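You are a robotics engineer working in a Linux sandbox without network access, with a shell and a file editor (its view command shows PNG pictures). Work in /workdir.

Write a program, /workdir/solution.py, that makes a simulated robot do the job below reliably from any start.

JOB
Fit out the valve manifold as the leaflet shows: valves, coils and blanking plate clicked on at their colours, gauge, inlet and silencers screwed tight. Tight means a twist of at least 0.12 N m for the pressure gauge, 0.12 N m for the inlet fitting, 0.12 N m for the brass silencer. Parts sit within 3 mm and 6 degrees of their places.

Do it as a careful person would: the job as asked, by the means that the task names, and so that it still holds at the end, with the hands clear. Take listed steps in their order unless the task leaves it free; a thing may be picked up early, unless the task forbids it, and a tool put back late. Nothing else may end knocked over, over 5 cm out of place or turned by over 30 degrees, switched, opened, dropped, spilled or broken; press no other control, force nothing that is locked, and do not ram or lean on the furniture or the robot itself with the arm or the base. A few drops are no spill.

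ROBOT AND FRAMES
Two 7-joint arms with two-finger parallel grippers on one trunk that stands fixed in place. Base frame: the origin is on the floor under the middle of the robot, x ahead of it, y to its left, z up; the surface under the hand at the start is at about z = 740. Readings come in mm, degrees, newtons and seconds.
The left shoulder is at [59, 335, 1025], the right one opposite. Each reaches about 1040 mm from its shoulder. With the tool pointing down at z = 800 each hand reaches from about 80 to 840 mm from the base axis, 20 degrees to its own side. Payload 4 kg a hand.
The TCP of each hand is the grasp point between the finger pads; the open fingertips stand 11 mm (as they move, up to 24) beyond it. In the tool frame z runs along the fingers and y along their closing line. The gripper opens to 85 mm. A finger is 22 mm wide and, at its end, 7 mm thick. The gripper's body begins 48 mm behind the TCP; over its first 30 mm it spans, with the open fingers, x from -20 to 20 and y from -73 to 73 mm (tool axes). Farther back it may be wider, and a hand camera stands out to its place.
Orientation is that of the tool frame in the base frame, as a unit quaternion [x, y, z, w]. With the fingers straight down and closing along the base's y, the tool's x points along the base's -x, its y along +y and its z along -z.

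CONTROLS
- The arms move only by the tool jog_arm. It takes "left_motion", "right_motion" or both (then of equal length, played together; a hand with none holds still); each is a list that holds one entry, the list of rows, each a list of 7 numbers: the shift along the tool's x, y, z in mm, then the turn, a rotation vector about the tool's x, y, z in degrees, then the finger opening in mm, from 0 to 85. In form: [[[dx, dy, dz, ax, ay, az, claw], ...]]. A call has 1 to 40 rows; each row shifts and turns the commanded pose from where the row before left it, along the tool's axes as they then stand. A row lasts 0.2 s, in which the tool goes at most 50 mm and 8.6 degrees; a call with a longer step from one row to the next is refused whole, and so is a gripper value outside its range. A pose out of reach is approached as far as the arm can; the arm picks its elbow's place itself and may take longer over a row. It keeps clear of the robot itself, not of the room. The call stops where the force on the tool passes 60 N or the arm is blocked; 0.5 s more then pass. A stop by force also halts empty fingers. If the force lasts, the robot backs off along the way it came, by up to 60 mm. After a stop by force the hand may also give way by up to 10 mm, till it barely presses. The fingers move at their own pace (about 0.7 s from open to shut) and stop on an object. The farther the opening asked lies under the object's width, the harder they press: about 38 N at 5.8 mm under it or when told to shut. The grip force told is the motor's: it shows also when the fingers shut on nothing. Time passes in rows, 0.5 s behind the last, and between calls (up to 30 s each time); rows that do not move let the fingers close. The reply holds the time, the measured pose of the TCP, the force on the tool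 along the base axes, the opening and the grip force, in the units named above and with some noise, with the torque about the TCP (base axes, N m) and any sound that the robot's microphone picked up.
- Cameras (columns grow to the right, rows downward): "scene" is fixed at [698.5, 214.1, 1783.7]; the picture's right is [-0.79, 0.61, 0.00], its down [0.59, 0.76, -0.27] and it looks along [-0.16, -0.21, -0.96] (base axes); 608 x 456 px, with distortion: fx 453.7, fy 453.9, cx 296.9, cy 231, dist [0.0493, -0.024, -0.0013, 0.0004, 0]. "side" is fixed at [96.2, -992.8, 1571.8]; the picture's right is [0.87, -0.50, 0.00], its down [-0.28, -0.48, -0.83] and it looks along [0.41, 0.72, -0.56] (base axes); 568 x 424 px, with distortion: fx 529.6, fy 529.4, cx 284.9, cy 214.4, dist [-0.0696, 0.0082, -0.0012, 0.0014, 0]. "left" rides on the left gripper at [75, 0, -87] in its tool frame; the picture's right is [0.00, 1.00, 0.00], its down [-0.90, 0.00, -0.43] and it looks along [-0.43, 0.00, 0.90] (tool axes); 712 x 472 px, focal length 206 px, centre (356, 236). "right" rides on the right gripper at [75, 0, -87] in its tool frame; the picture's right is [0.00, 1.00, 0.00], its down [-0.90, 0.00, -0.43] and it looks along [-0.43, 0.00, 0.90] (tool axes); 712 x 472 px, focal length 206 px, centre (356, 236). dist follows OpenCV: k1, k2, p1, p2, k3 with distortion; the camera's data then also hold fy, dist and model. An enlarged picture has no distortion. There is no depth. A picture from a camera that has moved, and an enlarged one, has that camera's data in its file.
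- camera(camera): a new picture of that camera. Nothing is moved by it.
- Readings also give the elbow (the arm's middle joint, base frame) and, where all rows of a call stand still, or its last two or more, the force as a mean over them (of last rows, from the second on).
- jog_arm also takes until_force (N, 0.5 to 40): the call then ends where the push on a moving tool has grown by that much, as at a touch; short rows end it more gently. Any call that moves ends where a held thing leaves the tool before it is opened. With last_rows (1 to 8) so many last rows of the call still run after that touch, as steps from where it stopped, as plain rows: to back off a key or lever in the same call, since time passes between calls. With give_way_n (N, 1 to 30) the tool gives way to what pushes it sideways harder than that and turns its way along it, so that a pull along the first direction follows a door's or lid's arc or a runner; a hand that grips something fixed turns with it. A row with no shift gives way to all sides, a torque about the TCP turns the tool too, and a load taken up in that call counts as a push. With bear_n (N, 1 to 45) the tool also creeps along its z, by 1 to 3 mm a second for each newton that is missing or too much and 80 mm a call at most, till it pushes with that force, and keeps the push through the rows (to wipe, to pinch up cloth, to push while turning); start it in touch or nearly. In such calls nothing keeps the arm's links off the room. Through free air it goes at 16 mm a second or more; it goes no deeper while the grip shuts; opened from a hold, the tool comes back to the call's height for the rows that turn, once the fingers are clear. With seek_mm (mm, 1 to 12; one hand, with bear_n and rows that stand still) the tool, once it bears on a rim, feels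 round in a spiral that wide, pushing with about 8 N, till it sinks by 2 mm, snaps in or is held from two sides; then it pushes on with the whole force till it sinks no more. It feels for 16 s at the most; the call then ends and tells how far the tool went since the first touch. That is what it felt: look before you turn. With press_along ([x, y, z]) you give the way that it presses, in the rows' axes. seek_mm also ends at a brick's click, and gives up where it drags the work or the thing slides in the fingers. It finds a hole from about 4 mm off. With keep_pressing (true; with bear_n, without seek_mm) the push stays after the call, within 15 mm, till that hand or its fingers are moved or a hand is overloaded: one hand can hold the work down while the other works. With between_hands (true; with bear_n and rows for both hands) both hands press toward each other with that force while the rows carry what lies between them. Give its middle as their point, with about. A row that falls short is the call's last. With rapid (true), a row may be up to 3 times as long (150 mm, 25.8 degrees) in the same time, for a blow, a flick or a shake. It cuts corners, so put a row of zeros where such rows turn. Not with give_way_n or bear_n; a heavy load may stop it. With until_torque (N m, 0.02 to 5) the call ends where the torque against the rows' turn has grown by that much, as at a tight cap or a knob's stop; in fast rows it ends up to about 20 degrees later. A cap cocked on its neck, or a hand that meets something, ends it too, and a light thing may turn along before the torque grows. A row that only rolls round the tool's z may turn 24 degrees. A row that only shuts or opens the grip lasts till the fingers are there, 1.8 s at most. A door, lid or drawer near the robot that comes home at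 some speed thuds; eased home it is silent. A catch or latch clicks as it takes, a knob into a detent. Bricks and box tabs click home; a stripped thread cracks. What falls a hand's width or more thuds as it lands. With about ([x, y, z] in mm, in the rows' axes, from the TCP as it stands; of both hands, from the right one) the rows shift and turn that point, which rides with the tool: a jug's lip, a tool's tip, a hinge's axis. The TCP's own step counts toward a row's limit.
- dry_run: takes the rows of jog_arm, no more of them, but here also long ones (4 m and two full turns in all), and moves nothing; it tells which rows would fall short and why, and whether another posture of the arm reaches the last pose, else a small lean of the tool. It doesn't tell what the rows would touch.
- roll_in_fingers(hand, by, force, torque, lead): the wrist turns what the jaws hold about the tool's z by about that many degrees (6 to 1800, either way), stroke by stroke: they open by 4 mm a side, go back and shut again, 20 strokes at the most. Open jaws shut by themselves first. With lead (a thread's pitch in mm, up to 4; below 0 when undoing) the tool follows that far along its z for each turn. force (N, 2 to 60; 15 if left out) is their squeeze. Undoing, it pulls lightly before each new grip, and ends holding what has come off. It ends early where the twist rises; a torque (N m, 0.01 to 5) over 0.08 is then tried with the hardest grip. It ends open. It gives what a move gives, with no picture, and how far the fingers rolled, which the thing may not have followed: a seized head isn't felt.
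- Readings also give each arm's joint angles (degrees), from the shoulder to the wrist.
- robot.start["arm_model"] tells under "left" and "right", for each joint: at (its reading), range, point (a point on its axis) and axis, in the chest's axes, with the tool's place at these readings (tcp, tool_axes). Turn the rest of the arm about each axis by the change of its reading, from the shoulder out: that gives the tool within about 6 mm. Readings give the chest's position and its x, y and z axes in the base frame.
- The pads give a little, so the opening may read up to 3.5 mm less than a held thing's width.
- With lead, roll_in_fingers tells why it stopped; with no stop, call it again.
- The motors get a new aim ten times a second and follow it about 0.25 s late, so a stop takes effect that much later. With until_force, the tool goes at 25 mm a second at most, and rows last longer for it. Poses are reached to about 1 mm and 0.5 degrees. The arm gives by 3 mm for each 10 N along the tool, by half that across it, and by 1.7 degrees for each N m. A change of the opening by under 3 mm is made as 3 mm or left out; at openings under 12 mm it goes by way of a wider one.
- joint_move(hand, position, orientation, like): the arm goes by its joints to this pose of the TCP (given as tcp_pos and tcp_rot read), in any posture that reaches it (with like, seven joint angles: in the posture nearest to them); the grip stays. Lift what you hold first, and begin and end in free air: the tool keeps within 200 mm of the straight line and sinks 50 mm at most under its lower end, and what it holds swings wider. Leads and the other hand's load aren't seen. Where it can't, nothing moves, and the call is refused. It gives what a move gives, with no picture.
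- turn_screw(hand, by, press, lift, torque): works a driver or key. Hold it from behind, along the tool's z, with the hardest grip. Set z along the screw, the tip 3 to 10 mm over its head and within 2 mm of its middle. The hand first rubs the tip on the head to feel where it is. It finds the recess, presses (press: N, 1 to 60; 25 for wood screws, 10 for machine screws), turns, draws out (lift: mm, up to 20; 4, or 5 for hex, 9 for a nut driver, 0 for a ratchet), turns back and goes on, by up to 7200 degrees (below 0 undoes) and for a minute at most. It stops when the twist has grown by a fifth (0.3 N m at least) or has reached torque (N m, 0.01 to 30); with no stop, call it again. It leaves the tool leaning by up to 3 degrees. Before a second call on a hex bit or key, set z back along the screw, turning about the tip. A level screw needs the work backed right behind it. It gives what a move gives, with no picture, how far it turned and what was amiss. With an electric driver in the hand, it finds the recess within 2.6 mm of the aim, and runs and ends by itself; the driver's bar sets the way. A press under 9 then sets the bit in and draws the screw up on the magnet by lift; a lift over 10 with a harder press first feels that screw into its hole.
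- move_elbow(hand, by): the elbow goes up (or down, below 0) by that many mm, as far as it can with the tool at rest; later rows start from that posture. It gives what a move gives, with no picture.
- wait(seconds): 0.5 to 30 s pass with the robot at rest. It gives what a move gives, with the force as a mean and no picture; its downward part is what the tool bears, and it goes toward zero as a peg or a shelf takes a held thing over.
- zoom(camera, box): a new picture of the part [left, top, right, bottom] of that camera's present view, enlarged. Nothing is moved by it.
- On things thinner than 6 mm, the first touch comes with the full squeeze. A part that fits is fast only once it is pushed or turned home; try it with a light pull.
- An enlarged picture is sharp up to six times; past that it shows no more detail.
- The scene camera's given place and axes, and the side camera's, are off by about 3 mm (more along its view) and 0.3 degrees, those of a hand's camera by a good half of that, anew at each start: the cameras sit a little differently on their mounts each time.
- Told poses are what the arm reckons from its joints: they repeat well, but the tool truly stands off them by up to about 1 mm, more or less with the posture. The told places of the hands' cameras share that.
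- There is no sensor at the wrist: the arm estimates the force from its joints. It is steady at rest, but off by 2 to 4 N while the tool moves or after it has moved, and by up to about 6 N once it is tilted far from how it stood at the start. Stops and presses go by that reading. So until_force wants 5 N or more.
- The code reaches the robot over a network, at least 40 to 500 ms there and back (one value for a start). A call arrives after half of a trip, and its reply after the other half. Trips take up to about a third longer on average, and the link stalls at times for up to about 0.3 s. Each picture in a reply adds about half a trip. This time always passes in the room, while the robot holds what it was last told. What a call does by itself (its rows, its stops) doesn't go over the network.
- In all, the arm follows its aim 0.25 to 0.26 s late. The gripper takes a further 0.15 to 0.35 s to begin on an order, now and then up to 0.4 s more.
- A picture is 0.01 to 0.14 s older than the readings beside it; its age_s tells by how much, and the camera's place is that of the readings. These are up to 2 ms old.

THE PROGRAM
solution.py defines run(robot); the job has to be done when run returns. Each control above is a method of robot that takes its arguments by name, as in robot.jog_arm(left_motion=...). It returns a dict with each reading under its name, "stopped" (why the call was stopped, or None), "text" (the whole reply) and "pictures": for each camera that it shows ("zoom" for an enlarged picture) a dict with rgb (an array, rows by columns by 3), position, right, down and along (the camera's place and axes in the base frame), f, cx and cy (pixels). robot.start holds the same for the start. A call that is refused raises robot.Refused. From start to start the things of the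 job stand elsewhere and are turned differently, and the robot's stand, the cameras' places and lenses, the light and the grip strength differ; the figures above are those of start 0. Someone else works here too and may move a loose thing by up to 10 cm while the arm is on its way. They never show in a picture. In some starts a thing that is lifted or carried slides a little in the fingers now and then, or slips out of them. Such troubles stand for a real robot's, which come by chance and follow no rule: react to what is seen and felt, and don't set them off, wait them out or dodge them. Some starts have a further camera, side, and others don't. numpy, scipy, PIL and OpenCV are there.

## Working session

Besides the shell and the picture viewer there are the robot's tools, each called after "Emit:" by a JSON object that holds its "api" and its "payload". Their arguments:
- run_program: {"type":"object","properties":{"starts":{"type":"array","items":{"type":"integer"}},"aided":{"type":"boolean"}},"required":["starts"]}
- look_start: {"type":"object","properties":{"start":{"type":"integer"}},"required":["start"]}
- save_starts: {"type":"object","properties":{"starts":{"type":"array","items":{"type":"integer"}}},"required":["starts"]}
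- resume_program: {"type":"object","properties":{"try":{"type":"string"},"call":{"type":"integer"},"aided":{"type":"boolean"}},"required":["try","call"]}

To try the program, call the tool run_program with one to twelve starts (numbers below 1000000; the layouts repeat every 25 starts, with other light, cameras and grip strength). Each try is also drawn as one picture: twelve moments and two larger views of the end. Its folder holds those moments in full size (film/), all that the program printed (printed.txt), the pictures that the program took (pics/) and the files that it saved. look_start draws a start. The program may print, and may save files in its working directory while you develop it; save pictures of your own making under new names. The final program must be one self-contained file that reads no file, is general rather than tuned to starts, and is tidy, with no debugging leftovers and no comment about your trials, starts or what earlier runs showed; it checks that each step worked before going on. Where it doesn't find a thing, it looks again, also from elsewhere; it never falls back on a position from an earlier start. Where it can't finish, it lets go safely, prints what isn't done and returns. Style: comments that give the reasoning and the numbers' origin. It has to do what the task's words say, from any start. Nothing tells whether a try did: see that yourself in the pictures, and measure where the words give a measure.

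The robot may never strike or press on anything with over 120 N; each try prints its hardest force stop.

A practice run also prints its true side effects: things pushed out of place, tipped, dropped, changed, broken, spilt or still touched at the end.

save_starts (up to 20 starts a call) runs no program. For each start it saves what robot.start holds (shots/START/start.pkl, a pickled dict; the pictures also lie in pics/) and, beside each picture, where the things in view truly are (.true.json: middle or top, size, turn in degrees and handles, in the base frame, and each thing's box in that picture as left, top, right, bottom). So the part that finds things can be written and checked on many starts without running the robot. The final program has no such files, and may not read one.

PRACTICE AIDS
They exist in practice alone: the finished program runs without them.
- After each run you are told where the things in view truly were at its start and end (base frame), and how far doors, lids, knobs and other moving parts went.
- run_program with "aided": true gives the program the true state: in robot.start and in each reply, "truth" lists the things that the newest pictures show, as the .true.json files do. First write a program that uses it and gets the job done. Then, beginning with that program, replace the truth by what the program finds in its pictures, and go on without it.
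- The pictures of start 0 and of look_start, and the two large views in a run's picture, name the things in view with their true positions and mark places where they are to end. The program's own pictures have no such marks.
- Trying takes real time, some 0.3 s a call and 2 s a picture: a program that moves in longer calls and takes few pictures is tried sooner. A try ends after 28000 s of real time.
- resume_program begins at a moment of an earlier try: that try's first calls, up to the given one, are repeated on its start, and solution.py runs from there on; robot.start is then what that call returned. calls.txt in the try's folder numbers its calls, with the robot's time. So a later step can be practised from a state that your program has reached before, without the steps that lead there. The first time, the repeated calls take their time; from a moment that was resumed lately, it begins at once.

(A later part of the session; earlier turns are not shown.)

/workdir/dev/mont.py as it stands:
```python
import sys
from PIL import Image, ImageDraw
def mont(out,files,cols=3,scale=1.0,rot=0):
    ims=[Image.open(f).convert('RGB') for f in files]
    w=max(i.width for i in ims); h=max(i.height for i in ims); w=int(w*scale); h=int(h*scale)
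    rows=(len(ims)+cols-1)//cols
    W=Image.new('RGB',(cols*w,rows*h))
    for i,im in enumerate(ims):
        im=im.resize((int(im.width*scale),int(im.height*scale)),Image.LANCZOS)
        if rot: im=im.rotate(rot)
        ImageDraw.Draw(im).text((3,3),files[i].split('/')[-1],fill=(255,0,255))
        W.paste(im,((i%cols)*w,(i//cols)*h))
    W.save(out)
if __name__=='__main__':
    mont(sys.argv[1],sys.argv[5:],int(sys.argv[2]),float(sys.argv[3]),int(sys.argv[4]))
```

Emit:
{"api": "run_program", "payload": {"starts": [0,2,3,8], "aided": true}}

```text
start 0: the program ran to its end; ended at 1811 s after 827 calls; force stops 0; side effects: none; picture: runs/016_start0/film.png
truly, at the start (base frame, mm): inlet fitting middle [432.0, -21.0, 751.0], turned -83.0 degrees; pressure gauge middle [676.0, 354.0, 759.0], turned -153.0 degrees; brass silencer middle [564.0, 297.0, 750.0], turned -23.0 degrees; brass silencer middle [605.0, 150.0, 750.0], turned -73.0 degrees; red valve middle [723.0, -58.0, 751.0], turned 90.0 degrees; yellow valve middle [750.0, -290.0, 751.0], turned -101.0 degrees; green valve middle [773.0, 123.0, 751.0], turned 113.0 degrees; blanking plate middle [773.0, -187.0, 748.0], turned 133.0 degrees; red coil middle [652.0, -306.0, 753.0], turned 173.0 degrees; yellow coil middle [519.0, -240.0, 753.0], turned 19.0 degrees; green coil middle [625.0, -366.0, 753.0], turned -122.0 degrees; rod end middle [547.0, 515.0, 748.0], turned -90.0 degrees; rod end middle [617.0, 515.0, 748.0], turned -90.0 degrees
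truly, at the end (base frame, mm): inlet fitting middle [617.0, 85.0, 776.0], turned -14.0 degrees; pressure gauge middle [617.0, 25.0, 779.0], turned -127.0 degrees; brass silencer middle [591.0, -218.0, 781.0], turned 151.0 degrees; brass silencer middle [643.0, -218.0, 781.0], turned 151.0 degrees; red valve middle [617.0, -40.0, 797.0], turned -90.0 degrees; yellow valve middle [617.0, -80.0, 797.0], turned -90.0 degrees; green valve middle [617.0, -120.0, 797.0], turned -90.0 degrees; blanking plate middle [617.0, -160.0, 776.0], turned -90.0 degrees; red coil middle [634.0, -40.0, 811.0], turned -80.0 degrees; yellow coil middle [634.0, -80.0, 811.0], turned 3.0 degrees; green coil middle [634.0, -120.0, 811.0], turned -151.0 degrees; rod end middle [547.0, 515.0, 748.0], turned -90.0 degrees; blue cap middle [547.0, 590.0, 745.0], turned -90.0 degrees; rod end middle [617.0, 515.0, 748.0], turned -90.0 degrees; blue cap middle [627.0, 590.0, 745.0], turned -90.0 degrees; rod end middle [687.0, 515.0, 748.0], turned -90.0 degrees
510 inlet fitting: held like this it can't be put in
616 inlet fitting: it doesn't go in
715 inlet fitting: held like this it can't be put in
820 inlet fitting: it doesn't go in
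926 inlet fitting: it doesn't go in
1345 red valve: it is not in its seat
1427 yellow valve: it is not in its seat
1544 green valve: it is not in its seat
1811 The manifold is fitted out.
t 1811 calls 827 pics 152 cpu 237

start 2: the program ran to its end; ended at 1464 s after 625 calls; force stops 0; side effects: none; picture: runs/016_start2/film.png
truly, at the start (base frame, mm): inlet fitting middle [663.0, 283.0, 751.0], turned 154.0 degrees; pressure gauge middle [635.0, 116.0, 759.0], turned -113.0 degrees; brass silencer middle [473.0, 167.0, 750.0], turned -178.0 degrees; brass silencer middle [518.0, 63.0, 750.0], turned 52.0 degrees; red valve middle [742.0, -99.0, 751.0], turned -102.0 degrees; yellow valve middle [694.0, -361.0, 751.0], turned 16.0 degrees; green valve middle [772.0, 4.0, 751.0], turned 54.0 degrees; blanking plate middle [732.0, -187.0, 748.0], turned 169.0 degrees; red coil middle [539.0, -311.0, 753.0], turned -113.0 degrees; yellow coil middle [413.0, -352.0, 753.0], turned 93.0 degrees; green coil middle [586.0, -542.0, 753.0], turned 151.0 degrees
truly, at the end (base frame, mm): inlet fitting middle [617.0, 35.0, 776.0], turned 75.0 degrees; pressure gauge middle [617.0, -25.0, 779.0], turned -114.0 degrees; brass silencer middle [591.0, -268.0, 781.0], turned -151.0 degrees; brass silencer middle [643.0, -268.0, 781.0], turned -90.0 degrees; red valve middle [617.0, -90.0, 797.0], turned -90.0 degrees; yellow valve middle [617.0, -130.0, 797.0], turned -90.0 degrees; green valve middle [617.0, -170.0, 797.0], turned -90.0 degrees; blanking plate middle [617.0, -210.0, 776.0], turned -90.0 degrees; red coil middle [634.0, -90.0, 811.0], turned -141.0 degrees; yellow coil middle [634.0, -130.0, 811.0], turned 2.0 degrees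; green coil middle [634.0, -170.0, 811.0], turned -91.0 degrees; rod end middle [547.0, 465.0, 748.0], turned -90.0 degrees; blue cap middle [547.0, 540.0, 745.0], turned -90.0 degrees; rod end middle [617.0, 465.0, 748.0], turned -90.0 degrees; blue cap middle [627.0, 540.0, 745.0], turned -90.0 degrees; rod end middle [687.0, 465.0, 748.0], turned -90.0 degrees
324 front silencer: the left arm was stopped: stopped in row 10 (left hand): the held thing left the tool; the commanded pose is now the measured one
965 yellow valve: the right arm was stopped: stopped in row 5 (right hand): the held thing left the tool; the commanded pose is now the measured one
1464 The manifold is fitted out.
t 1464 calls 625 pics 89 cpu 121

start 3: the program ran to its end; ended at 2039 s after 991 calls; force stops 0; side effects: none; picture: runs/016_start3/film.png
truly, at the start (base frame, mm): inlet fitting middle [491.0, 39.0, 751.0], turned -90.0 degrees; pressure gauge middle [700.0, 316.0, 759.0], turned 137.0 degrees; brass silencer middle [416.0, 231.0, 750.0], turned 1.0 degrees; brass silencer middle [564.0, 212.0, 750.0], turned -27.0 degrees; red valve middle [716.0, 35.0, 751.0], turned -19.0 degrees; yellow valve middle [765.0, -145.0, 751.0], turned 97.0 degrees; green valve middle [757.0, 197.0, 751.0], turned -52.0 degrees; blanking plate middle [760.0, -56.0, 748.0], turned -66.0 degrees; red coil middle [526.0, -114.0, 753.0], turned -135.0 degrees; yellow coil middle [434.0, -207.0, 753.0], turned -135.0 degrees; green coil middle [680.0, -341.0, 753.0], turned -32.0 degrees
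truly, at the end (base frame, mm): inlet fitting middle [617.0, 135.0, 776.0], turned 45.0 degrees; pressure gauge middle [617.0, 75.0, 779.0], turned 164.0 degrees; brass silencer middle [591.0, -168.0, 781.0], turned 173.0 degrees; brass silencer middle [643.0, -168.0, 781.0], turned -153.0 degrees; red valve middle [617.0, 10.0, 798.0], turned -91.0 degrees; yellow valve middle [617.0, -30.0, 797.0], turned -90.0 degrees; green valve middle [617.0, -70.0, 797.0], turned -90.0 degrees; blanking plate middle [455.0, -3.0, 751.0], turned -121.0 degrees; red coil middle [634.0, 10.0, 813.0], turned 151.0 degrees; yellow coil middle [634.0, -30.0, 811.0], turned 137.0 degrees; green coil middle [634.0, -70.0, 811.0], turned 51.0 degrees; rod end middle [547.0, 565.0, 748.0], turned -90.0 degrees; blue cap middle [547.0, 640.0, 745.0], turned -90.0 degrees; rod end middle [617.0, 565.0, 748.0], turned -90.0 degrees; blue cap middle [627.0, 640.0, 745.0], turned -90.0 degrees; rod end middle [687.0, 565.0, 748.0], turned -90.0 degrees
160 rear silencer: the right arm was stopped: stopped in row 8 (right hand): the held thing left the tool; the commanded pose is now the measured one
384 front silencer: it doesn't sit in the fingers as it should
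614 inlet fitting: held like this it can't be put in
667 inlet fitting: the left arm was stopped: stopped in row 5 (left hand): the held thing left the tool; the commanded pose is now the measured one
1110 yellow valve: the left arm was stopped: stopped in row 6 (left hand): the held thing left the tool; the commanded pose is now the measured one
1274 green valve: something is on the spot where it was to be put
1383 blanking plate: the left arm was stopped: stopped in row 5 (left hand): the held thing left the tool; the commanded pose is now the measured one
1441 blanking plate: it is the wrong way round
1484 blanking plate: it doesn't look the same twice
1498 blanking plate: it doesn't look the same twice
1514 blanking plate: it doesn't look the same twice
1529 blanking plate: it doesn't look the same twice
1544 blanking plate: it doesn't look the same twice
1559 blanking plate: it doesn't look the same twice
1575 blanking plate: it doesn't look the same twice
1590 blanking plate: it doesn't look the same twice
1605 blanking plate: it doesn't look the same twice
1621 blanking plate: it doesn't look the same twice
1636 blanking plate: it doesn't look the same twice
1652 blanking plate: it doesn't look the same twice
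1838 blanking plate: it doesn't look the same twice
1852 blanking plate: it doesn't look the same twice
1867 blanking plate: it doesn't look the same twice
1882 blanking plate: it doesn't look the same twice
1896 blanking plate: it doesn't look the same twice
1911 blanking plate: it doesn't look the same twice
1926 blanking plate: it doesn't look the same twice
1941 blanking plate: it doesn't look the same twice
1957 blanking plate: it doesn't look the same twice
1973 blanking plate: it doesn't look the same twice
1988 blanking plate: it doesn't look the same twice
2004 blanking plate: it doesn't look the same twice
2019 blanking plate: it doesn't look the same twice
2034 blanking plate: it doesn't look the same twice
2039 Not done: blanking plate
t 2039 calls 991 pics 234 cpu 375

start 8: the program ran to its end; ended at 1191 s after 490 calls; force stops 0; side effects: none; picture: runs/016_start8/film.png
truly, at the start (base frame, mm): inlet fitting middle [711.0, 14.0, 751.0], turned -104.0 degrees; pressure gauge middle [665.0, 262.0, 759.0], turned 67.0 degrees; brass silencer middle [373.0, 162.0, 750.0], turned 110.0 degrees; brass silencer middle [518.0, 206.0, 750.0], turned -96.0 degrees; red valve middle [729.0, -101.0, 751.0], turned -49.0 degrees; yellow valve middle [694.0, -208.0, 751.0], turned 172.0 degrees; green valve middle [716.0, 117.0, 751.0], turned -108.0 degrees; blanking plate middle [702.0, -64.0, 748.0], turned 116.0 degrees; red coil middle [471.0, -286.0, 753.0], turned 21.0 degrees; yellow coil middle [448.0, -94.0, 753.0], turned -54.0 degrees; green coil middle [435.0, -378.0, 753.0], turned 178.0 degrees; leaflet middle [886.0, -20.0, 873.0], turned -90.0 degrees
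truly, at the end (base frame, mm): inlet fitting middle [567.0, 135.0, 776.0], turned -76.0 degrees; pressure gauge middle [567.0, 75.0, 779.0], turned 66.0 degrees; brass silencer middle [593.0, -168.0, 781.0], turned -76.0 degrees; brass silencer middle [541.0, -168.0, 781.0], turned 74.0 degrees; red valve middle [567.0, 10.0, 797.0], turned -90.0 degrees; yellow valve middle [567.0, -30.0, 797.0], turned -90.0 degrees; green valve middle [567.0, -70.0, 797.0], turned -90.0 degrees; blanking plate middle [567.0, -110.0, 776.0], turned -90.0 degrees; red coil middle [584.0, 10.0, 811.0], turned -23.0 degrees; yellow coil middle [584.0, -30.0, 811.0], turned -77.0 degrees; green coil middle [584.0, -70.0, 811.0], turned 104.0 degrees; rod end middle [497.0, 565.0, 748.0], turned -90.0 degrees; rod end middle [567.0, 565.0, 748.0], turned -90.0 degrees; blue cap middle [497.0, 640.0, 745.0], turned -90.0 degrees; blue cap middle [577.0, 640.0, 745.0], turned -90.0 degrees; rod end middle [637.0, 565.0, 748.0], turned -90.0 degrees
1191 The manifold is fitted out.
t 1191 calls 490 pics 61 cpu 81
```

```bash
cd /workdir; python dev/lg.py 016_start0 470 620 1 | grep -v 'near\|survey' | cut -c1-185; python dev/lg.py 016_start0 1320 1365 1 | cut -c1-185;  cd runs/016_start0; python ../../dev/mont.py ../../v/a.png 3 0.7 0 $(ls o*hand_inlet* | head -8) $(grep -B2 'red valve: it is not in' log.txt | grep -o 'o[0-9]*_red_valve.jpg')
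```

```text
== 016_start0
477 #159 -> right w 25.4 16 final tool [433.2 -35.4 766.7] z[-9 70 -71] x[9 -70 -71] to [621.6 69.6 795.7] z[-18 68 -71] x[-18 68 71]
496 #168 -> [619.9 74.7 791.1] z[-12 37 92] x[-97 -26 -2] held [-18.8 0. 26.4] z[92 -2 -38] x[-2 -100 1] ERR [1. -4.2 -2.6] truth tilt 0 yaw -75.0 o031
496 #168 fit base q0.69 [-1.2 -1.4 -1.1]
496 #168 let_go
510 #175 >> inlet fitting: held like this it can't be put in
519 #191 -> left w 22.0 16 final tool [446.1 13.5 775.4] z[0 0 -100] x[-27 -96 0] to [617.5 84.9 798.5] z[0 0 -100] x[26 97 0]
553 #196 -> left w 22.0 16 final tool [446.4 13.5 775.4] z[0 0 -100] x[-29 -96 0] to [617.5 84.9 798.5] z[0 0 -100] x[26 97 0]
570 #204 -> [617.8 85.2 793.3] z[6 13 99] x[-27 -95 14] held [-0.3 0.2 32.2] z[14 2 -99] x[-99 0 -14] ERR [0.7 1.4 3.7] truth tilt 1 yaw 105.0 o042
570 #204 fit base q0.62 [0.2 -0.2 1.1]
580 #212 -> [617.9 85. 792.5] z[1 5 100] x[-27 -96 5] held [0.4 0.4 31. ] z[20 2 -98] x[-98 0 -20] ERR [1.1 1.8 5. ] truth tilt 6 yaw 105.0 o043
580 #212 fit base q0.62 [0.1 0.1 1.3]
590 #220 -> [616.9 86.1 790.8] z[2 1 100] x[-27 -96 2] held [1. 0.5 31.7] z[22 2 -98] x[-98 0 -22] ERR [1.2 1.3 5.3] truth tilt 6 yaw 105.0 o044
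590 #220 fit base q0.64 [-0.3 -0.1 0.7]
599 #227 let_go
602 #229 . move l 0  [615.1 79.8 885. ] F [0.6 0. -0.3] w 21.4
616 #236 >> inlet fitting: it doesn't go in
== 016_start0
1330 #538 -> [617.5 -40. 798. ] z[0 0 100] x[100 0 0] held [-0. 0.1 29.5] z[0 0 -100] x[0 -100 0] ERR [-0.5 2.1 -1. ] truth tilt 0 yaw -90.0 o102
1330 #538 fit base q0.70 [-0.7 1.6 0.6]
1345 #548 -> near [617.4 -40.1 797.8] [614. -39.8 768.4] z[0 0 100] x[100 1 0] ERR [-3. 0.2 -0.6] truth tilt 0 yaw -90.0 o103
1345 #548 >> red valve: it is not in its seat
1345 #548 -> right w 64 16 final tool [614. -39.8 797.5] z[0 0 -100] x[-1 100 0] to [617.4 -40.1 797.9] z[0 0 -100] x[0 100 0]
1350 #551 -> near [614. -39.8 797.4] [615.8 -41.9 767.9] z[0 0 100] x[100 0 0] ERR [-1.2 -1.9 -1.1] truth tilt 0 yaw -90.0 o104
1356 #554 -> near [615.8 -41.9 796.9] [618.3 -40.1 767.7] z[0 0 100] x[100 0 0] ERR [1.3 -0.1 -1.3] truth tilt 0 yaw -90.0 o105
```

View /workdir/v/a.png

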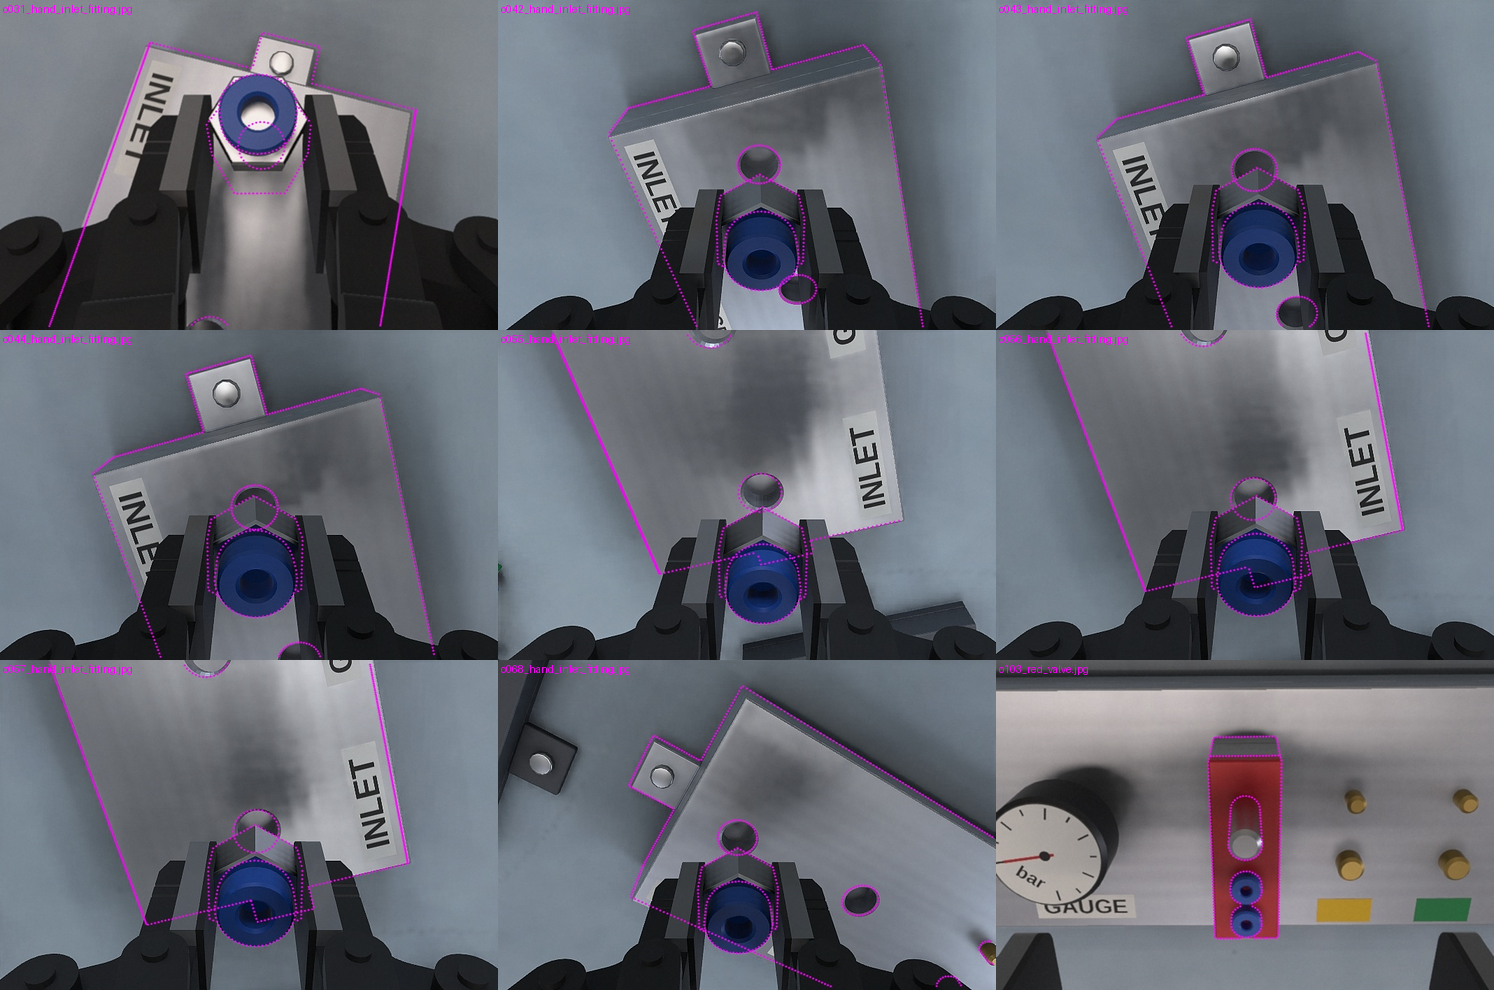

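```bash
cd /workdir && ls && ls runs | tail -20 && wc -l src/*.py && cat src/a_head.py src/b_shapes.py
```

```text
dev
pics
runs
shots
solution.py
src
start0
v
011_start8
011_start9
012_start1
012_start2
012_start3
012_start4
012_start5
012_start7
012_start8
012_start9
013_start1
014_start1
015_start0
015_start2
015_start3
015_start8
016_start0
016_start2
016_start3
016_start8
   65 src/a_head.py
  182 src/b_shapes.py
  254 src/c_see.py
  231 src/d_arm.py
  219 src/e_plan.py
  509 src/f_job.py
 1460 total
"""Fit out the valve manifold.

Each part is found in the hand cameras' pictures by matching a small solid model, carried to its
seat (by way of a free spot on the table where it has to be turned or handed over), and then
screwed tight or pressed until it clicks. Lengths are in mm, angles in degrees, forces in N.
"""
from collections import namedtuple
from contextlib import contextmanager, suppress
from dataclasses import dataclass
from functools import cache
from itertools import product

import cv2
import numpy as np
from scipy.spatial.transform import Rotation

X, Y, Z = np.eye(3)
inv, norm = np.linalg.inv, np.linalg.norm


class Setback(Exception):
    """A step did not work out; the hand is empty and the step may be tried again."""


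# ------------------------------------------------------------------ poses, as 4 x 4 matrices

def unit(v):
    return np.asarray(v, float) / norm(v, axis=-1, keepdims=True)


def pose(axes=np.eye(3), place=(0, 0, 0)):
    matrix = np.eye(4)
    matrix[:3, :3], matrix[:3, 3] = axes, place
    return matrix


def shift(*by):
    return pose(place=np.ravel(by))


def turn(vector):
    return pose(Rotation.from_rotvec(vector, degrees=True).as_matrix())


def turn_of(matrix):
    return Rotation.from_matrix(matrix[..., :3, :3]).as_rotvec(degrees=True)


def swing(source, target):
    """The shortest turn that takes one direction to another."""
    return pose(Rotation.align_vectors([target], [source])[0].as_matrix())


def about(point, motion):
    return shift(point) @ motion @ shift(-np.asarray(point))


def apply(matrix, points):
    return np.asarray(points, float) @ matrix[:3, :3].T + matrix[:3, 3]


def gap(a, b):
    """Distance and angle between two poses."""
    return norm(a[:3, 3] - b[:3, 3]), norm(turn_of(inv(a) @ b))


# ------------------------------------------------------------------ what things look like

# Mean and spread of (log red/green, log blue/green, log brightness), all taken relative to the
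# table top, which cancels a camera's colour cast. Sampled from hand-camera pictures.
COLOURS = {
    "table": ((0.00, 0.00, -0.10), (0.02, 0.02, 0.22)),
    "grey": ((0.05, -0.03, -0.12), (0.03, 0.03, 0.28)),
    "white": ((0.08, -0.08, 0.18), (0.03, 0.03, 0.20)),
    "dark": ((0.05, -0.01, -0.55), (0.03, 0.03, 0.17)),
    "black": ((0.03, -0.01, -1.05), (0.05, 0.05, 0.22)),
    "red": ((1.03, 0.00, 0.00), (0.20, 0.05, 0.30)),
    "yellow": ((0.26, -1.12, 0.10), (0.04, 0.22, 0.30)),
    "green": ((-0.63, -0.43, -0.36), (0.15, 0.10, 0.25)),
    "blue": ((-0.32, 0.48, -0.25), (0.11, 0.09, 0.22)),
    "brass": ((0.20, -0.48, -0.15), (0.045, 0.10, 0.30)),
    "shaded brass": ((0.18, -0.30, -0.68), (0.05, 0.08, 0.33)),
    "brown": ((0.31, -0.52, -0.38), (0.035, 0.07, 0.17)),
}
INDEX = {name: i for i, name in enumerate(COLOURS)}


def oblong(length, width, bevel=0.0):
    corners = [(length / 2 - bevel, width / 2), (length / 2, width / 2 - bevel)]
    return np.vstack([np.multiply(corners, signs) for signs in product((1, -1), repeat=2)])


def disc(diameter, corners=24):
    angles = np.arange(corners) * 2 * np.pi / corners
    return np.c_[np.cos(angles), np.sin(angles)] * diameter / 2


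def hexagon(flats):
    return disc(flats / np.cos(np.pi / 6), 6)


def solid(colour, section, bottom, top, at=(0, 0), taper=1.0, bevel=0.0):
    """A convex prism along z, as its colour and its corners."""
    inset = 1 - bevel / np.abs(section).max(0)
    rings = [(bottom, inset), (bottom + bevel, 1), (top - bevel, taper), (top, taper * inset)]
    return INDEX[colour], np.unique(np.vstack(
        [np.c_[section * scale + at, np.full(len(section), z)] for z, scale in rings]), axis=0)


@dataclass
class Grip:
    """A line through a part along which the pads can close on it."""
    point: tuple
    axis: np.ndarray
    width: float
    cost: float = 0.0
    depths: tuple = (6, 4, 2)     # how far the fingertips may pass the line, best first
    asides: tuple = (0, 4, -4)    # how far off the pads' middle the line may be


@dataclass(eq=False)
class Shape:
    key: str                      # the colour by which the thing is first spotted
    solids: list
    steady: tuple = (-Z,)         # what may point down when we put it on the table
    other: tuple = ()             # what else may point down after a fall
    sides: int = 1                # how many turns about z look alike
    grips: tuple = ()

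    def __post_init__(self):
        self.corners = np.vstack([corners for _, corners in self.solids])
        self.height = self.corners[:, 2].max()
        self.middle = Z * self.height / 2
        self.radius = norm(self.corners - self.middle, axis=1).max()
        self.rests = []
        for down in (*self.steady, *self.other):
            laid = swing(down, -Z) @ shift(-self.middle)
            self.rests.append(shift(0, 0, -apply(laid, self.corners)[:, 2].min()) @ laid)


# All sizes were measured in enlarged pictures. A part's origin is under its foot, z is up as
# mounted, and x points to the back of the manifold. A hexagon has its corners along x.
ROUND = 24
PINS = ((-18, 10), (8, 7))        # x and diameter; being unlike, they key valves and plate
STUD = solid("brass", disc(12.7), 0, 9, bevel=1.2)
BY_THE_STUD = Grip((0, 0, 4.5), X, 12.7, cost=0.7, depths=(5, 3), asides=(8, -8))
FOOTPRINT = oblong(64, 22, bevel=0.6)
SOCKETS = [solid("dark", disc(size + 2), 0, 0, (x, 0)) for x, size in PINS]
FLAT = (6, 3, 0, -2)              # on a flat face the tips need not reach the middle

SILENCER = Shape(
    "brown", [STUD, solid("brass", hexagon(21), 9, 21, bevel=0.7),
              solid("brown", disc(18.8), 21, 43, taper=0.8, bevel=0.7)],
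    steady=[unit((0, -1, 0.14))], other=[-Z, Z], sides=6,
    grips=[Grip((0, 0, 16), X, 24.2), Grip((0, 0, 16), Y, 21),
           Grip((0, 0, 34), X, 16.6, cost=0.5),
           Grip((0, 0, 21.5), Z, 43, cost=0.6), BY_THE_STUD])
INLET = Shape(
    "blue", [STUD, solid("grey", hexagon(22), 9, 25, bevel=0.7),
             solid("blue", disc(18), 25, 33, bevel=0.7)],
    steady=[-Y], other=[-Z, Z], sides=6,
    grips=[Grip((0, 0, 17), X, 25.4), Grip((0, 0, 17), Y, 22), Grip((0, 0, 16.5), Z, 33, cost=0.6),
           BY_THE_STUD])
GAUGE = Shape(
    "black", [STUD, solid("brass", disc(18), 9, 19), solid("black", disc(40), 19, 39, bevel=1.3),
              solid("white", disc(36.5), 39, 39)],
    steady=[-Z, -Y], other=[Z, unit((0, -1, -0.7))], sides=ROUND, grips=[Grip((0, 0, 29), X, 40)])
PLATE = Shape(
    "black", [solid("black", FOOTPRINT, 0, 16, bevel=0.6),
              solid("white", oblong(10.5, 16.5), 16, 16, (-24, 0))],
    steady=[-Z, Y, -Y], other=[Z],
    grips=[Grip((0, 0, 8), X, 64, depths=FLAT[1:]), Grip((0, 0, 8), Y, 22, 0.1, FLAT[1:]),
           Grip((0, 0, 8), Z, 16, 0.1, FLAT[1:])])


def valve(colour):
    return Shape(
        colour, [solid("grey", FOOTPRINT, 0, 24, bevel=0.5), solid(colour, FOOTPRINT, 24, 30, bevel=0.5),
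                 *(solid("blue", disc(10.2), 30, 35, (x, 0), bevel=0.5) for x in (-23, -10)),
                 solid("grey", disc(9), 30, 58, (17, 0), bevel=1.3), *SOCKETS],
        steady=[-Z, Y, -Y], other=[X, -X],
        grips=[Grip((0, 0, 17), X, 64, depths=FLAT), Grip((0, 0, 17), Y, 22, 0.05, FLAT),
               Grip((-14, 0, 17.5), Z, 35, cost=0.4)])


def coil(colour):
    return Shape(
        colour, [solid("black", disc(24), 0, 14, bevel=0.5), solid(colour, disc(24), 14, 26, bevel=0.5)],
        steady=[-Z, -Y], other=[Z], sides=ROUND, grips=[Grip((0, 0, 15), X, 24)])


# The manifold's origin is on the table under its middle; x points back and y to the left.
DECK = 28
STATIONS = {"red": 30, "yellow": -10, "green": -50, "black": -90}
PORTS = {"inlet": (0, 155), "gauge": (0, 95), "rear": (26, -148), "front": (-26, -148)}
MANIFOLD = Shape("red", [
    solid("grey", oblong(95, 360), 0, DECK, bevel=1.2),
    *(solid("grey", oblong(24, 22), 0, 4, (0, y)) for y in (-191, 191)),
    *(solid("grey", disc(8), 4, 7, (0, y)) for y in (-191, 191)),
    *(solid("dark", disc(15.4), DECK, DECK, at) for at in PORTS.values()),
    *(solid(colour, oblong(11, 22), DECK, DECK, (-40.5, y)) for colour, y in STATIONS.items()),
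    *(solid("brass", disc(size), DECK - 1.2, DECK + 7.8, (x, y), bevel=1.2)
      for y in STATIONS.values() for x, size in PINS)])
HOLDER_HOLES = list(product((35, -35), (31, -31)))
HOLDER = Shape("dark", [
    solid("dark", oblong(110, 100), 0, 16.5),
    *(solid("dark", oblong(24, 22), 0, 4, (0, y)) for y in (-61, 61)),
    *(solid("grey", disc(8), 4, 7, (0, y)) for y in (-61, 61)),
    *(solid("black", disc(15), 16.5, 16.5, at) for at in HOLDER_HOLES)])


def tip(opening):
    """How far the fingertips stand beyond the TCP: they swing on links 57 mm long."""
    return np.sqrt(57.15 ** 2 - (opening / 2 - 4.9) ** 2) - 32.2


def pads(opening):
    """The two pads in the tool frame: 22 x 37 x 7.5 with the front corners rounded."""
    rounding = 5.0
    face = [(side * (11 - rounding + rounding * np.cos(a)), rounding * (np.sin(a) - 1))
            for side in (1, -1) for a in np.radians(range(0, 91, 15))] + [(11, -37), (-11, -37)]
    return Shape("black", [
        (INDEX["black"], np.array([(x, side * (opening / 2 + y), tip(opening) + z)
                                   for x, z in face for y in (0, 7.5)])) for side in (1, -1)])


def hand_boxes(width, opening):
    """Boxes (tool frame, lowest and highest corner) round the hand as it shuts from `opening`.

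    The first four are the fingers; sizes are from the robot's data and from pictures of the hand.
    """
    front, knuckle, inner, outer = tip(width), tip(opening) - 38, width / 2, opening / 2
    pairs = [((-11, inner, front - 6.5), (11, outer + 7.5, front)),
             ((-11, inner, knuckle), (11, outer + 13.5, front - 6.5)),
             ((-19, inner + 2, -48), (19, outer + 33, knuckle))]
    boxes = [np.sort(np.multiply(box, (1, side, 1)), axis=0) for box in pairs for side in (1, -1)]
    return boxes + [np.array(box) for box in (
        ((-20, -75, -100), (20, 75, -48)),        # links
        ((-57, -15, -130), (98, 15, -87)),        # camera and connector
        ((-46, -46, -330), (46, 46, -100)))]      # wrist


def hand_shape(opening):
    """What of the hand can be in its own camera's way."""
    return Shape("black", [(INDEX["black"], np.array(list(product(*box.T))))
                           for box in hand_boxes(opening, opening)[:7]])
```

```bash
cd /workdir && cat src/c_see.py
```

```text
# ------------------------------------------------------------------ seeing

class Picture:
    """A picture, its camera, and how well each pixel suits each of the COLOURS."""

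    def __init__(self, rgb, eye, focal, centre, tint):
        self.rgb, self.eye, self.focal, self.centre, self.tint = rgb, eye, focal, centre, tint
        self.smooth = cv2.GaussianBlur(rgb.astype(np.float32), (0, 0), 0.8)
        # The offset keeps the grain of black things from reading as colour.
        logs = np.log((self.smooth + 20) / (tint + 20)).astype(np.float32)
        bright = logs.max(2)
        # The table or the manifold always fills the brighter part of a picture.
        self.features = np.dstack([logs[..., 0] - logs[..., 1], logs[..., 2] - logs[..., 1],
                                   bright - np.percentile(bright[::4, ::4], 75)])
        misfit = [np.square((self.features - np.float32(mean)) / np.float32(spread)).sum(2)
                  for mean, spread in COLOURS.values()]
        self.suits = 1 / (1 + np.square(np.array(misfit) / 6))
        self.suits[INDEX["brass"]] = self.suits[[INDEX["brass"], INDEX["shaded brass"]]].max(0)

    def shrunk(self, by):
        size = np.maximum(np.rint(np.array(self.rgb.shape[1::-1]) * by), 1).astype(int)
        rgb = cv2.resize(self.rgb, size, interpolation=cv2.INTER_AREA)
        return Picture(rgb, self.eye, self.focal * by, (self.centre + 0.5) * by - 0.5, self.tint)

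    def project(self, points):
        local = (points - self.eye[:3, 3]) @ self.eye[:3, :3]
        return self.centre + self.focal * local[..., :2] / np.maximum(local[..., 2:], 1.0)

    def on_level(self, pixels, height):
        slopes = (np.asarray(pixels, float) - self.centre) / self.focal
        rays = slopes @ self.eye[:3, :2].T + self.eye[:3, 2]
        return self.eye[:3, 3] + rays * (height - self.eye[2, 3]) / np.minimum(rays[..., 2:], -0.05)

    def scale(self, point):
        """Pixels to the mm at that point."""
        return self.focal / max((point - self.eye[:3, 3]) @ self.eye[:3, 2], 1.0)

    def shows(self, points, margin=0):
        pixels = self.project(points)
        return ((pixels >= margin) & (pixels <= np.array(self.rgb.shape[1::-1]) - 1 - margin)).all(-1)

    def outlines(self, shape, place):
        """Colour, corners and pixels of each solid's outline, from the hindmost to the foremost."""
        level = apply(inv(place), self.eye[:3, 3])[2]
        found = []
        for colour, corners in shape.solids:
            low, high = corners[:, 2].min(), corners[:, 2].max()
            points = apply(place, corners)
            pixels = self.project(points)
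            hull = cv2.convexHull(pixels.astype(np.float32), returnPoints=False)[:, 0]
            depth = max(low - level, level - high, 0), abs(level - (low + high) / 2)
            found.append((depth, colour, points[hull], pixels[hull]))
        return [entry[1:] for entry in sorted(found, key=lambda entry: entry[0], reverse=True)]

    def paint(self, bodies):
        """The colour that each pixel would have if only these (shape, pose) pairs were there."""
        canvas = np.zeros(self.rgb.shape[:2], np.uint8)
        for shape, place in bodies:
            for colour, _, pixels in self.outlines(shape, place):
                fill(canvas, pixels, colour)
        return canvas


def fill(canvas, polygon, value):
    cv2.fillConvexPoly(canvas, np.rint(np.clip(polygon, -3e4, 3e4) * 8).astype(np.int32), value, shift=3)


def sample(image, pixels, method=cv2.INTER_LINEAR):
    return cv2.remap(image, pixels.astype(np.float32), None, method, borderMode=cv2.BORDER_REPLICATE)


def evidence(picture, known):
    """Per colour and pixel: how much better that colour explains the pixel than what is known."""
    logs = np.log(picture.suits + 0.03)
    explained = np.take_along_axis(logs, picture.paint(known)[None].astype(int), 0)[0]
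    return logs - np.maximum(explained, logs[INDEX["table"]])


def match(picture, gains, shape, poses, reach):
    """Slide each pose's drawing by up to `reach` mm; give (score in mm2, pose), best first."""
    scale = picture.scale(apply(poses[0], shape.middle))
    centre = picture.project(apply(poses[0], shape.middle))
    extent = max(abs(picture.project(apply(place, shape.corners)) - centre).max() for place in poses)
    half, slide = int(min(extent, 200)) + 2, int(reach * scale) + 1
    corner = np.rint(centre).astype(int) - half
    size = 2 * (half + slide)
    move = np.c_[np.eye(2), slide - corner]
    windows = {colour: cv2.warpAffine(gains[colour], move, (size, size)) for colour, _ in shape.solids}
    results = []
    for place in poses:
        drawing = np.zeros((2 * half, 2 * half), np.uint8)
        for colour, _, pixels in picture.outlines(shape, place):
            fill(drawing, pixels - corner, colour)
        scores = sum(cv2.matchTemplate(window, np.float32(drawing == colour), cv2.TM_CCORR)
                     for colour, window in windows.items())
        _, score, _, best = cv2.minMaxLoc(scores)
        middle = apply(place, shape.middle)
        moved = picture.on_level(picture.project(middle) + best - slide, middle[2])
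        results.append((score / scale ** 2, shift(moved - middle) @ place))
    return sorted(results, key=lambda result: -result[0])


def edge_points(picture, shape, place, hidden):
    """Points on the visible outlines, their outward normals, and the colours on either side."""
    outlines = picture.outlines(shape, place)
    owners = np.zeros(picture.rgb.shape[:2], np.uint8)
    spacing = max(4.0, picture.scale(apply(place, shape.middle)))
    points, normals, numbers = [], [], []
    for number, (_, corners, pixels) in enumerate(outlines, 1):
        fill(owners, pixels, number)
        sides = np.roll(pixels, -1, 0) - pixels
        ends = np.r_[0, np.cumsum(norm(sides, axis=1))]
        steps = np.interp(np.arange(spacing / 2, min(ends[-1], 2e4), spacing), ends, range(len(ends)))
        side, share = steps.astype(int), (steps % 1)[:, None]
        points.append(corners[side] * (1 - share) + np.roll(corners, -1, 0)[side] * share)
        normals.append(unit(sides[side, ::-1] * (1, -1)))
        numbers.append(np.full(len(side), number))
    points, normals, numbers = map(np.concatenate, (points, normals, numbers))
    pixels = picture.project(points)
    colours = np.array([INDEX["table"]] + [colour for colour, _, _ in outlines])
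    inner, outer = (sample(owners, (pixels + by * normals)[None], cv2.INTER_NEAREST)[0] for by in (-2, 2.5))
    keep = ((inner == numbers) & (outer < numbers) & (colours[inner] != colours[outer])
            & picture.shows(points, 4) & (sample(hidden, pixels[None], cv2.INTER_NEAREST)[0] == 0))
    return points[keep], normals[keep], colours[inner[keep]], colours[outer[keep]]


def find_edges(picture, points, normals, inner, outer, window):
    """Along each normal, the offset in pixels and the strength of the likeliest edge."""
    offsets = np.arange(-int(window) - 4, int(window) + 5)
    line = picture.project(points)[:, None] + offsets[:, None] * normals[:, None]
    profile = np.sqrt(sample(picture.smooth, line) + 20)
    slope = norm(np.gradient(profile, axis=1), axis=2)
    suits = np.array([sample(layer, line) for layer in picture.suits])
    rows = np.arange(len(points))
    inside = suits[inner, rows]
    # Beyond the thing there may be anything, so it is enough that its own colour ends.
    outside = np.maximum(suits[outer, rows], (1 - inside) * (outer == INDEX["table"])[:, None])
    sides = np.roll(inside, 3, 1) * np.roll(outside, -3, 1)
    peaks = (slope >= np.roll(slope, 1, 1)) & (slope >= np.roll(slope, -1, 1)) & (abs(offsets) <= window + 1)
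    strength = np.tanh(slope / 0.25) * np.sqrt(sides) * peaks
    best = (strength * np.exp(-np.square(offsets / window) / 2))[:, 1:-1].argmax(1) + 1
    before, at, after = (slope[rows, best + k] for k in (-1, 0, 1))
    between = np.clip((after - before) / (2 * (2 * at - before - after) + 1e-6), -0.5, 0.5)
    return offsets[best] + between, strength[rows, best]


def fit(picture, shape, place, spread, covers=(), axes=np.eye(3), reach=4.0):
    """Pull a pose onto the picture's edges; give it and the share of its outline that was found.

    `spread` tells how far the pose may be off: three shifts and three turns along `axes`.
    `covers` are bodies that may hide the thing.
    """
    hidden = cv2.dilate(picture.paint(covers), np.ones((7, 7), np.uint8))
    stiffness = np.diag(1 / np.square(np.maximum(spread, 1e-3)))
    total, quality = np.zeros(6), 0.0
    for share in (1, 1, 0.6, 0.4, 0.25, 0.15, 0.15):
        points, normals, inner, outer = edge_points(picture, shape, place, hidden)
        if len(points) < 10:
            return place, 0.0
        scale = picture.scale(points.mean(0))
        window = max(reach * share * scale, 2.0)
        offsets, strength = find_edges(picture, points, normals, inner, outer, window)
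        middle = apply(place, shape.middle)
        motions = [*axes.T, *(np.radians(np.cross(axis, points - middle)) for axis in axes.T)]
        pixels = picture.project(points)
        slopes = np.array([((picture.project(points + 0.1 * motion) - pixels) * normals).sum(1) / 0.1
                           for motion in motions]).T
        step = np.zeros(6)
        for _ in range(5):
            misses = offsets - slopes @ step
            weights = strength / (1 + np.square(misses / (0.4 * window))) ** 2
            # Neighbouring points err together, so each counts as good to only 0.5 mm.
            weighted = slopes.T * weights / (0.5 * scale) ** 2
            step = np.linalg.solve(weighted @ slopes + stiffness, weighted @ offsets - stiffness @ total)
        total += step
        place = shift(axes @ step[:3]) @ about(middle, turn(axes @ step[3:])) @ place
        quality = np.mean(strength / (1 + (misses / max(0.5 * scale, 1.0)) ** 4))
    return place, quality


def agreement(picture, shape, place, covers=()):
    """How well, from 0 to 1, the pixels have the colours that the shape would give them."""
    drawing = picture.paint([(shape, place)]) * (picture.paint(covers) == 0)
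    areas = [picture.suits[colour][drawing == colour] for colour in np.unique(drawing[drawing > 0])]
    # By the root of its area, so that a small label or collar counts too.
    weights = [np.sqrt(area.size) for area in areas]
    return np.average([area.mean() for area in areas], weights=weights) if areas else 0.0


Found = namedtuple("Found", "place quality score")


def judged_fit(picture, shape, place, spread, covers=(), axes=np.eye(3), reach=4.0):
    """A fit, scored by outline and colours together: about 1.2 to 1.8 for the right thing."""
    place, quality = fit(picture, shape, place, spread, covers, axes, reach)
    return Found(place, quality, quality + agreement(picture, shape, place, covers))


def blobs(picture, gain, size, most):
    """Pixels at the middles of the strongest patches of a colour, about `size` pixels across."""
    blurred = cv2.GaussianBlur(np.maximum(gain, 0), (0, 0), size / 3)
    highest = cv2.dilate(blurred, np.ones((int(size) * 2 + 1,) * 2))
    rows, columns = np.nonzero((blurred == highest) & (blurred > 0.4))
    return np.c_[columns, rows][np.argsort(-blurred[rows, columns])[:most]]


def resting_guesses(picture, gains, shape, pixel, level, reach):
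    """The likeliest ways for the shape to rest on that level near that pixel, best first."""
    guesses = []
    for rest in shape.rests:
        height = apply(rest, shape.middle)[2]
        spot = picture.on_level(pixel, level + height) - Z * height
        upright = abs(rest[2, 2]) > 0.99
        yaws = range(0, 360 // shape.sides if upright else 360, 15 if shape.sides > 1 else 10)
        ranked = match(picture, gains, shape, [shift(spot) @ turn(Z * yaw) @ rest for yaw in yaws], reach)
        # The runner-up is the best of those that point another way.
        guesses += ranked[:1] + [guess for guess in ranked if gap(guess[1], ranked[0][1])[1] > 50][:1]
    return sorted(guesses, key=lambda guess: -guess[0])


def find_manifold(picture, table):
    """The manifold's pose and how well it fits, starting from its red and green patches."""
    gains = evidence(picture, [])
    reds, greens = (picture.on_level(blobs(picture, gains[INDEX[colour]], 8, 8), table + DECK)
                    for colour in ("red", "green"))
    found = [(0.0, np.eye(4))]
    for red, green in product(reds, greens):
        if abs(norm(red - green) - (STATIONS["red"] - STATIONS["green"])) < 10:
            left = unit(red - green)
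            place = pose(np.c_[np.cross(left, Z), left, Z], red) @ shift(40.5, -STATIONS["red"], -DECK)
            for reach in (8, 4):
                place, quality = fit(picture, MANIFOLD, place, (5, 5, 5, 0, 0, 3), reach=reach)
            found.append((quality * agreement(picture, MANIFOLD, place), place))
    return max(found, key=lambda entry: entry[0])



NO_LEAFLET = (np.inf, 0, 0)


def find_leaflet(pictures, manifold):
    """The leaflet's foot and its two sides in the manifold's frame, by its long white streaks."""
    # Laid out in that frame, 2 mm to a cell, the streaks run along the rows.
    cells = np.array([[(x, y, 0.0) for y in range(-400, 400, 2)] for x in range(100, 350, 2)])
    points, white = apply(manifold, cells), np.zeros(cells.shape[:2], np.uint8)
    for picture in pictures:
        paper = np.uint8(picture.suits[INDEX["white"]] > picture.suits[INDEX["table"]] + 0.05)
        laid = sample(paper, picture.project(points), cv2.INTER_NEAREST) * picture.shows(points)
        white |= cv2.morphologyEx(laid, cv2.MORPH_OPEN, np.ones((1, 61), np.uint8), borderValue=0)
    streaks = cells[white > 0]
    if not len(streaks):
        return NO_LEAFLET
    return streaks[:, 0].min(), streaks[:, 1].min(), streaks[:, 1].max()
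```

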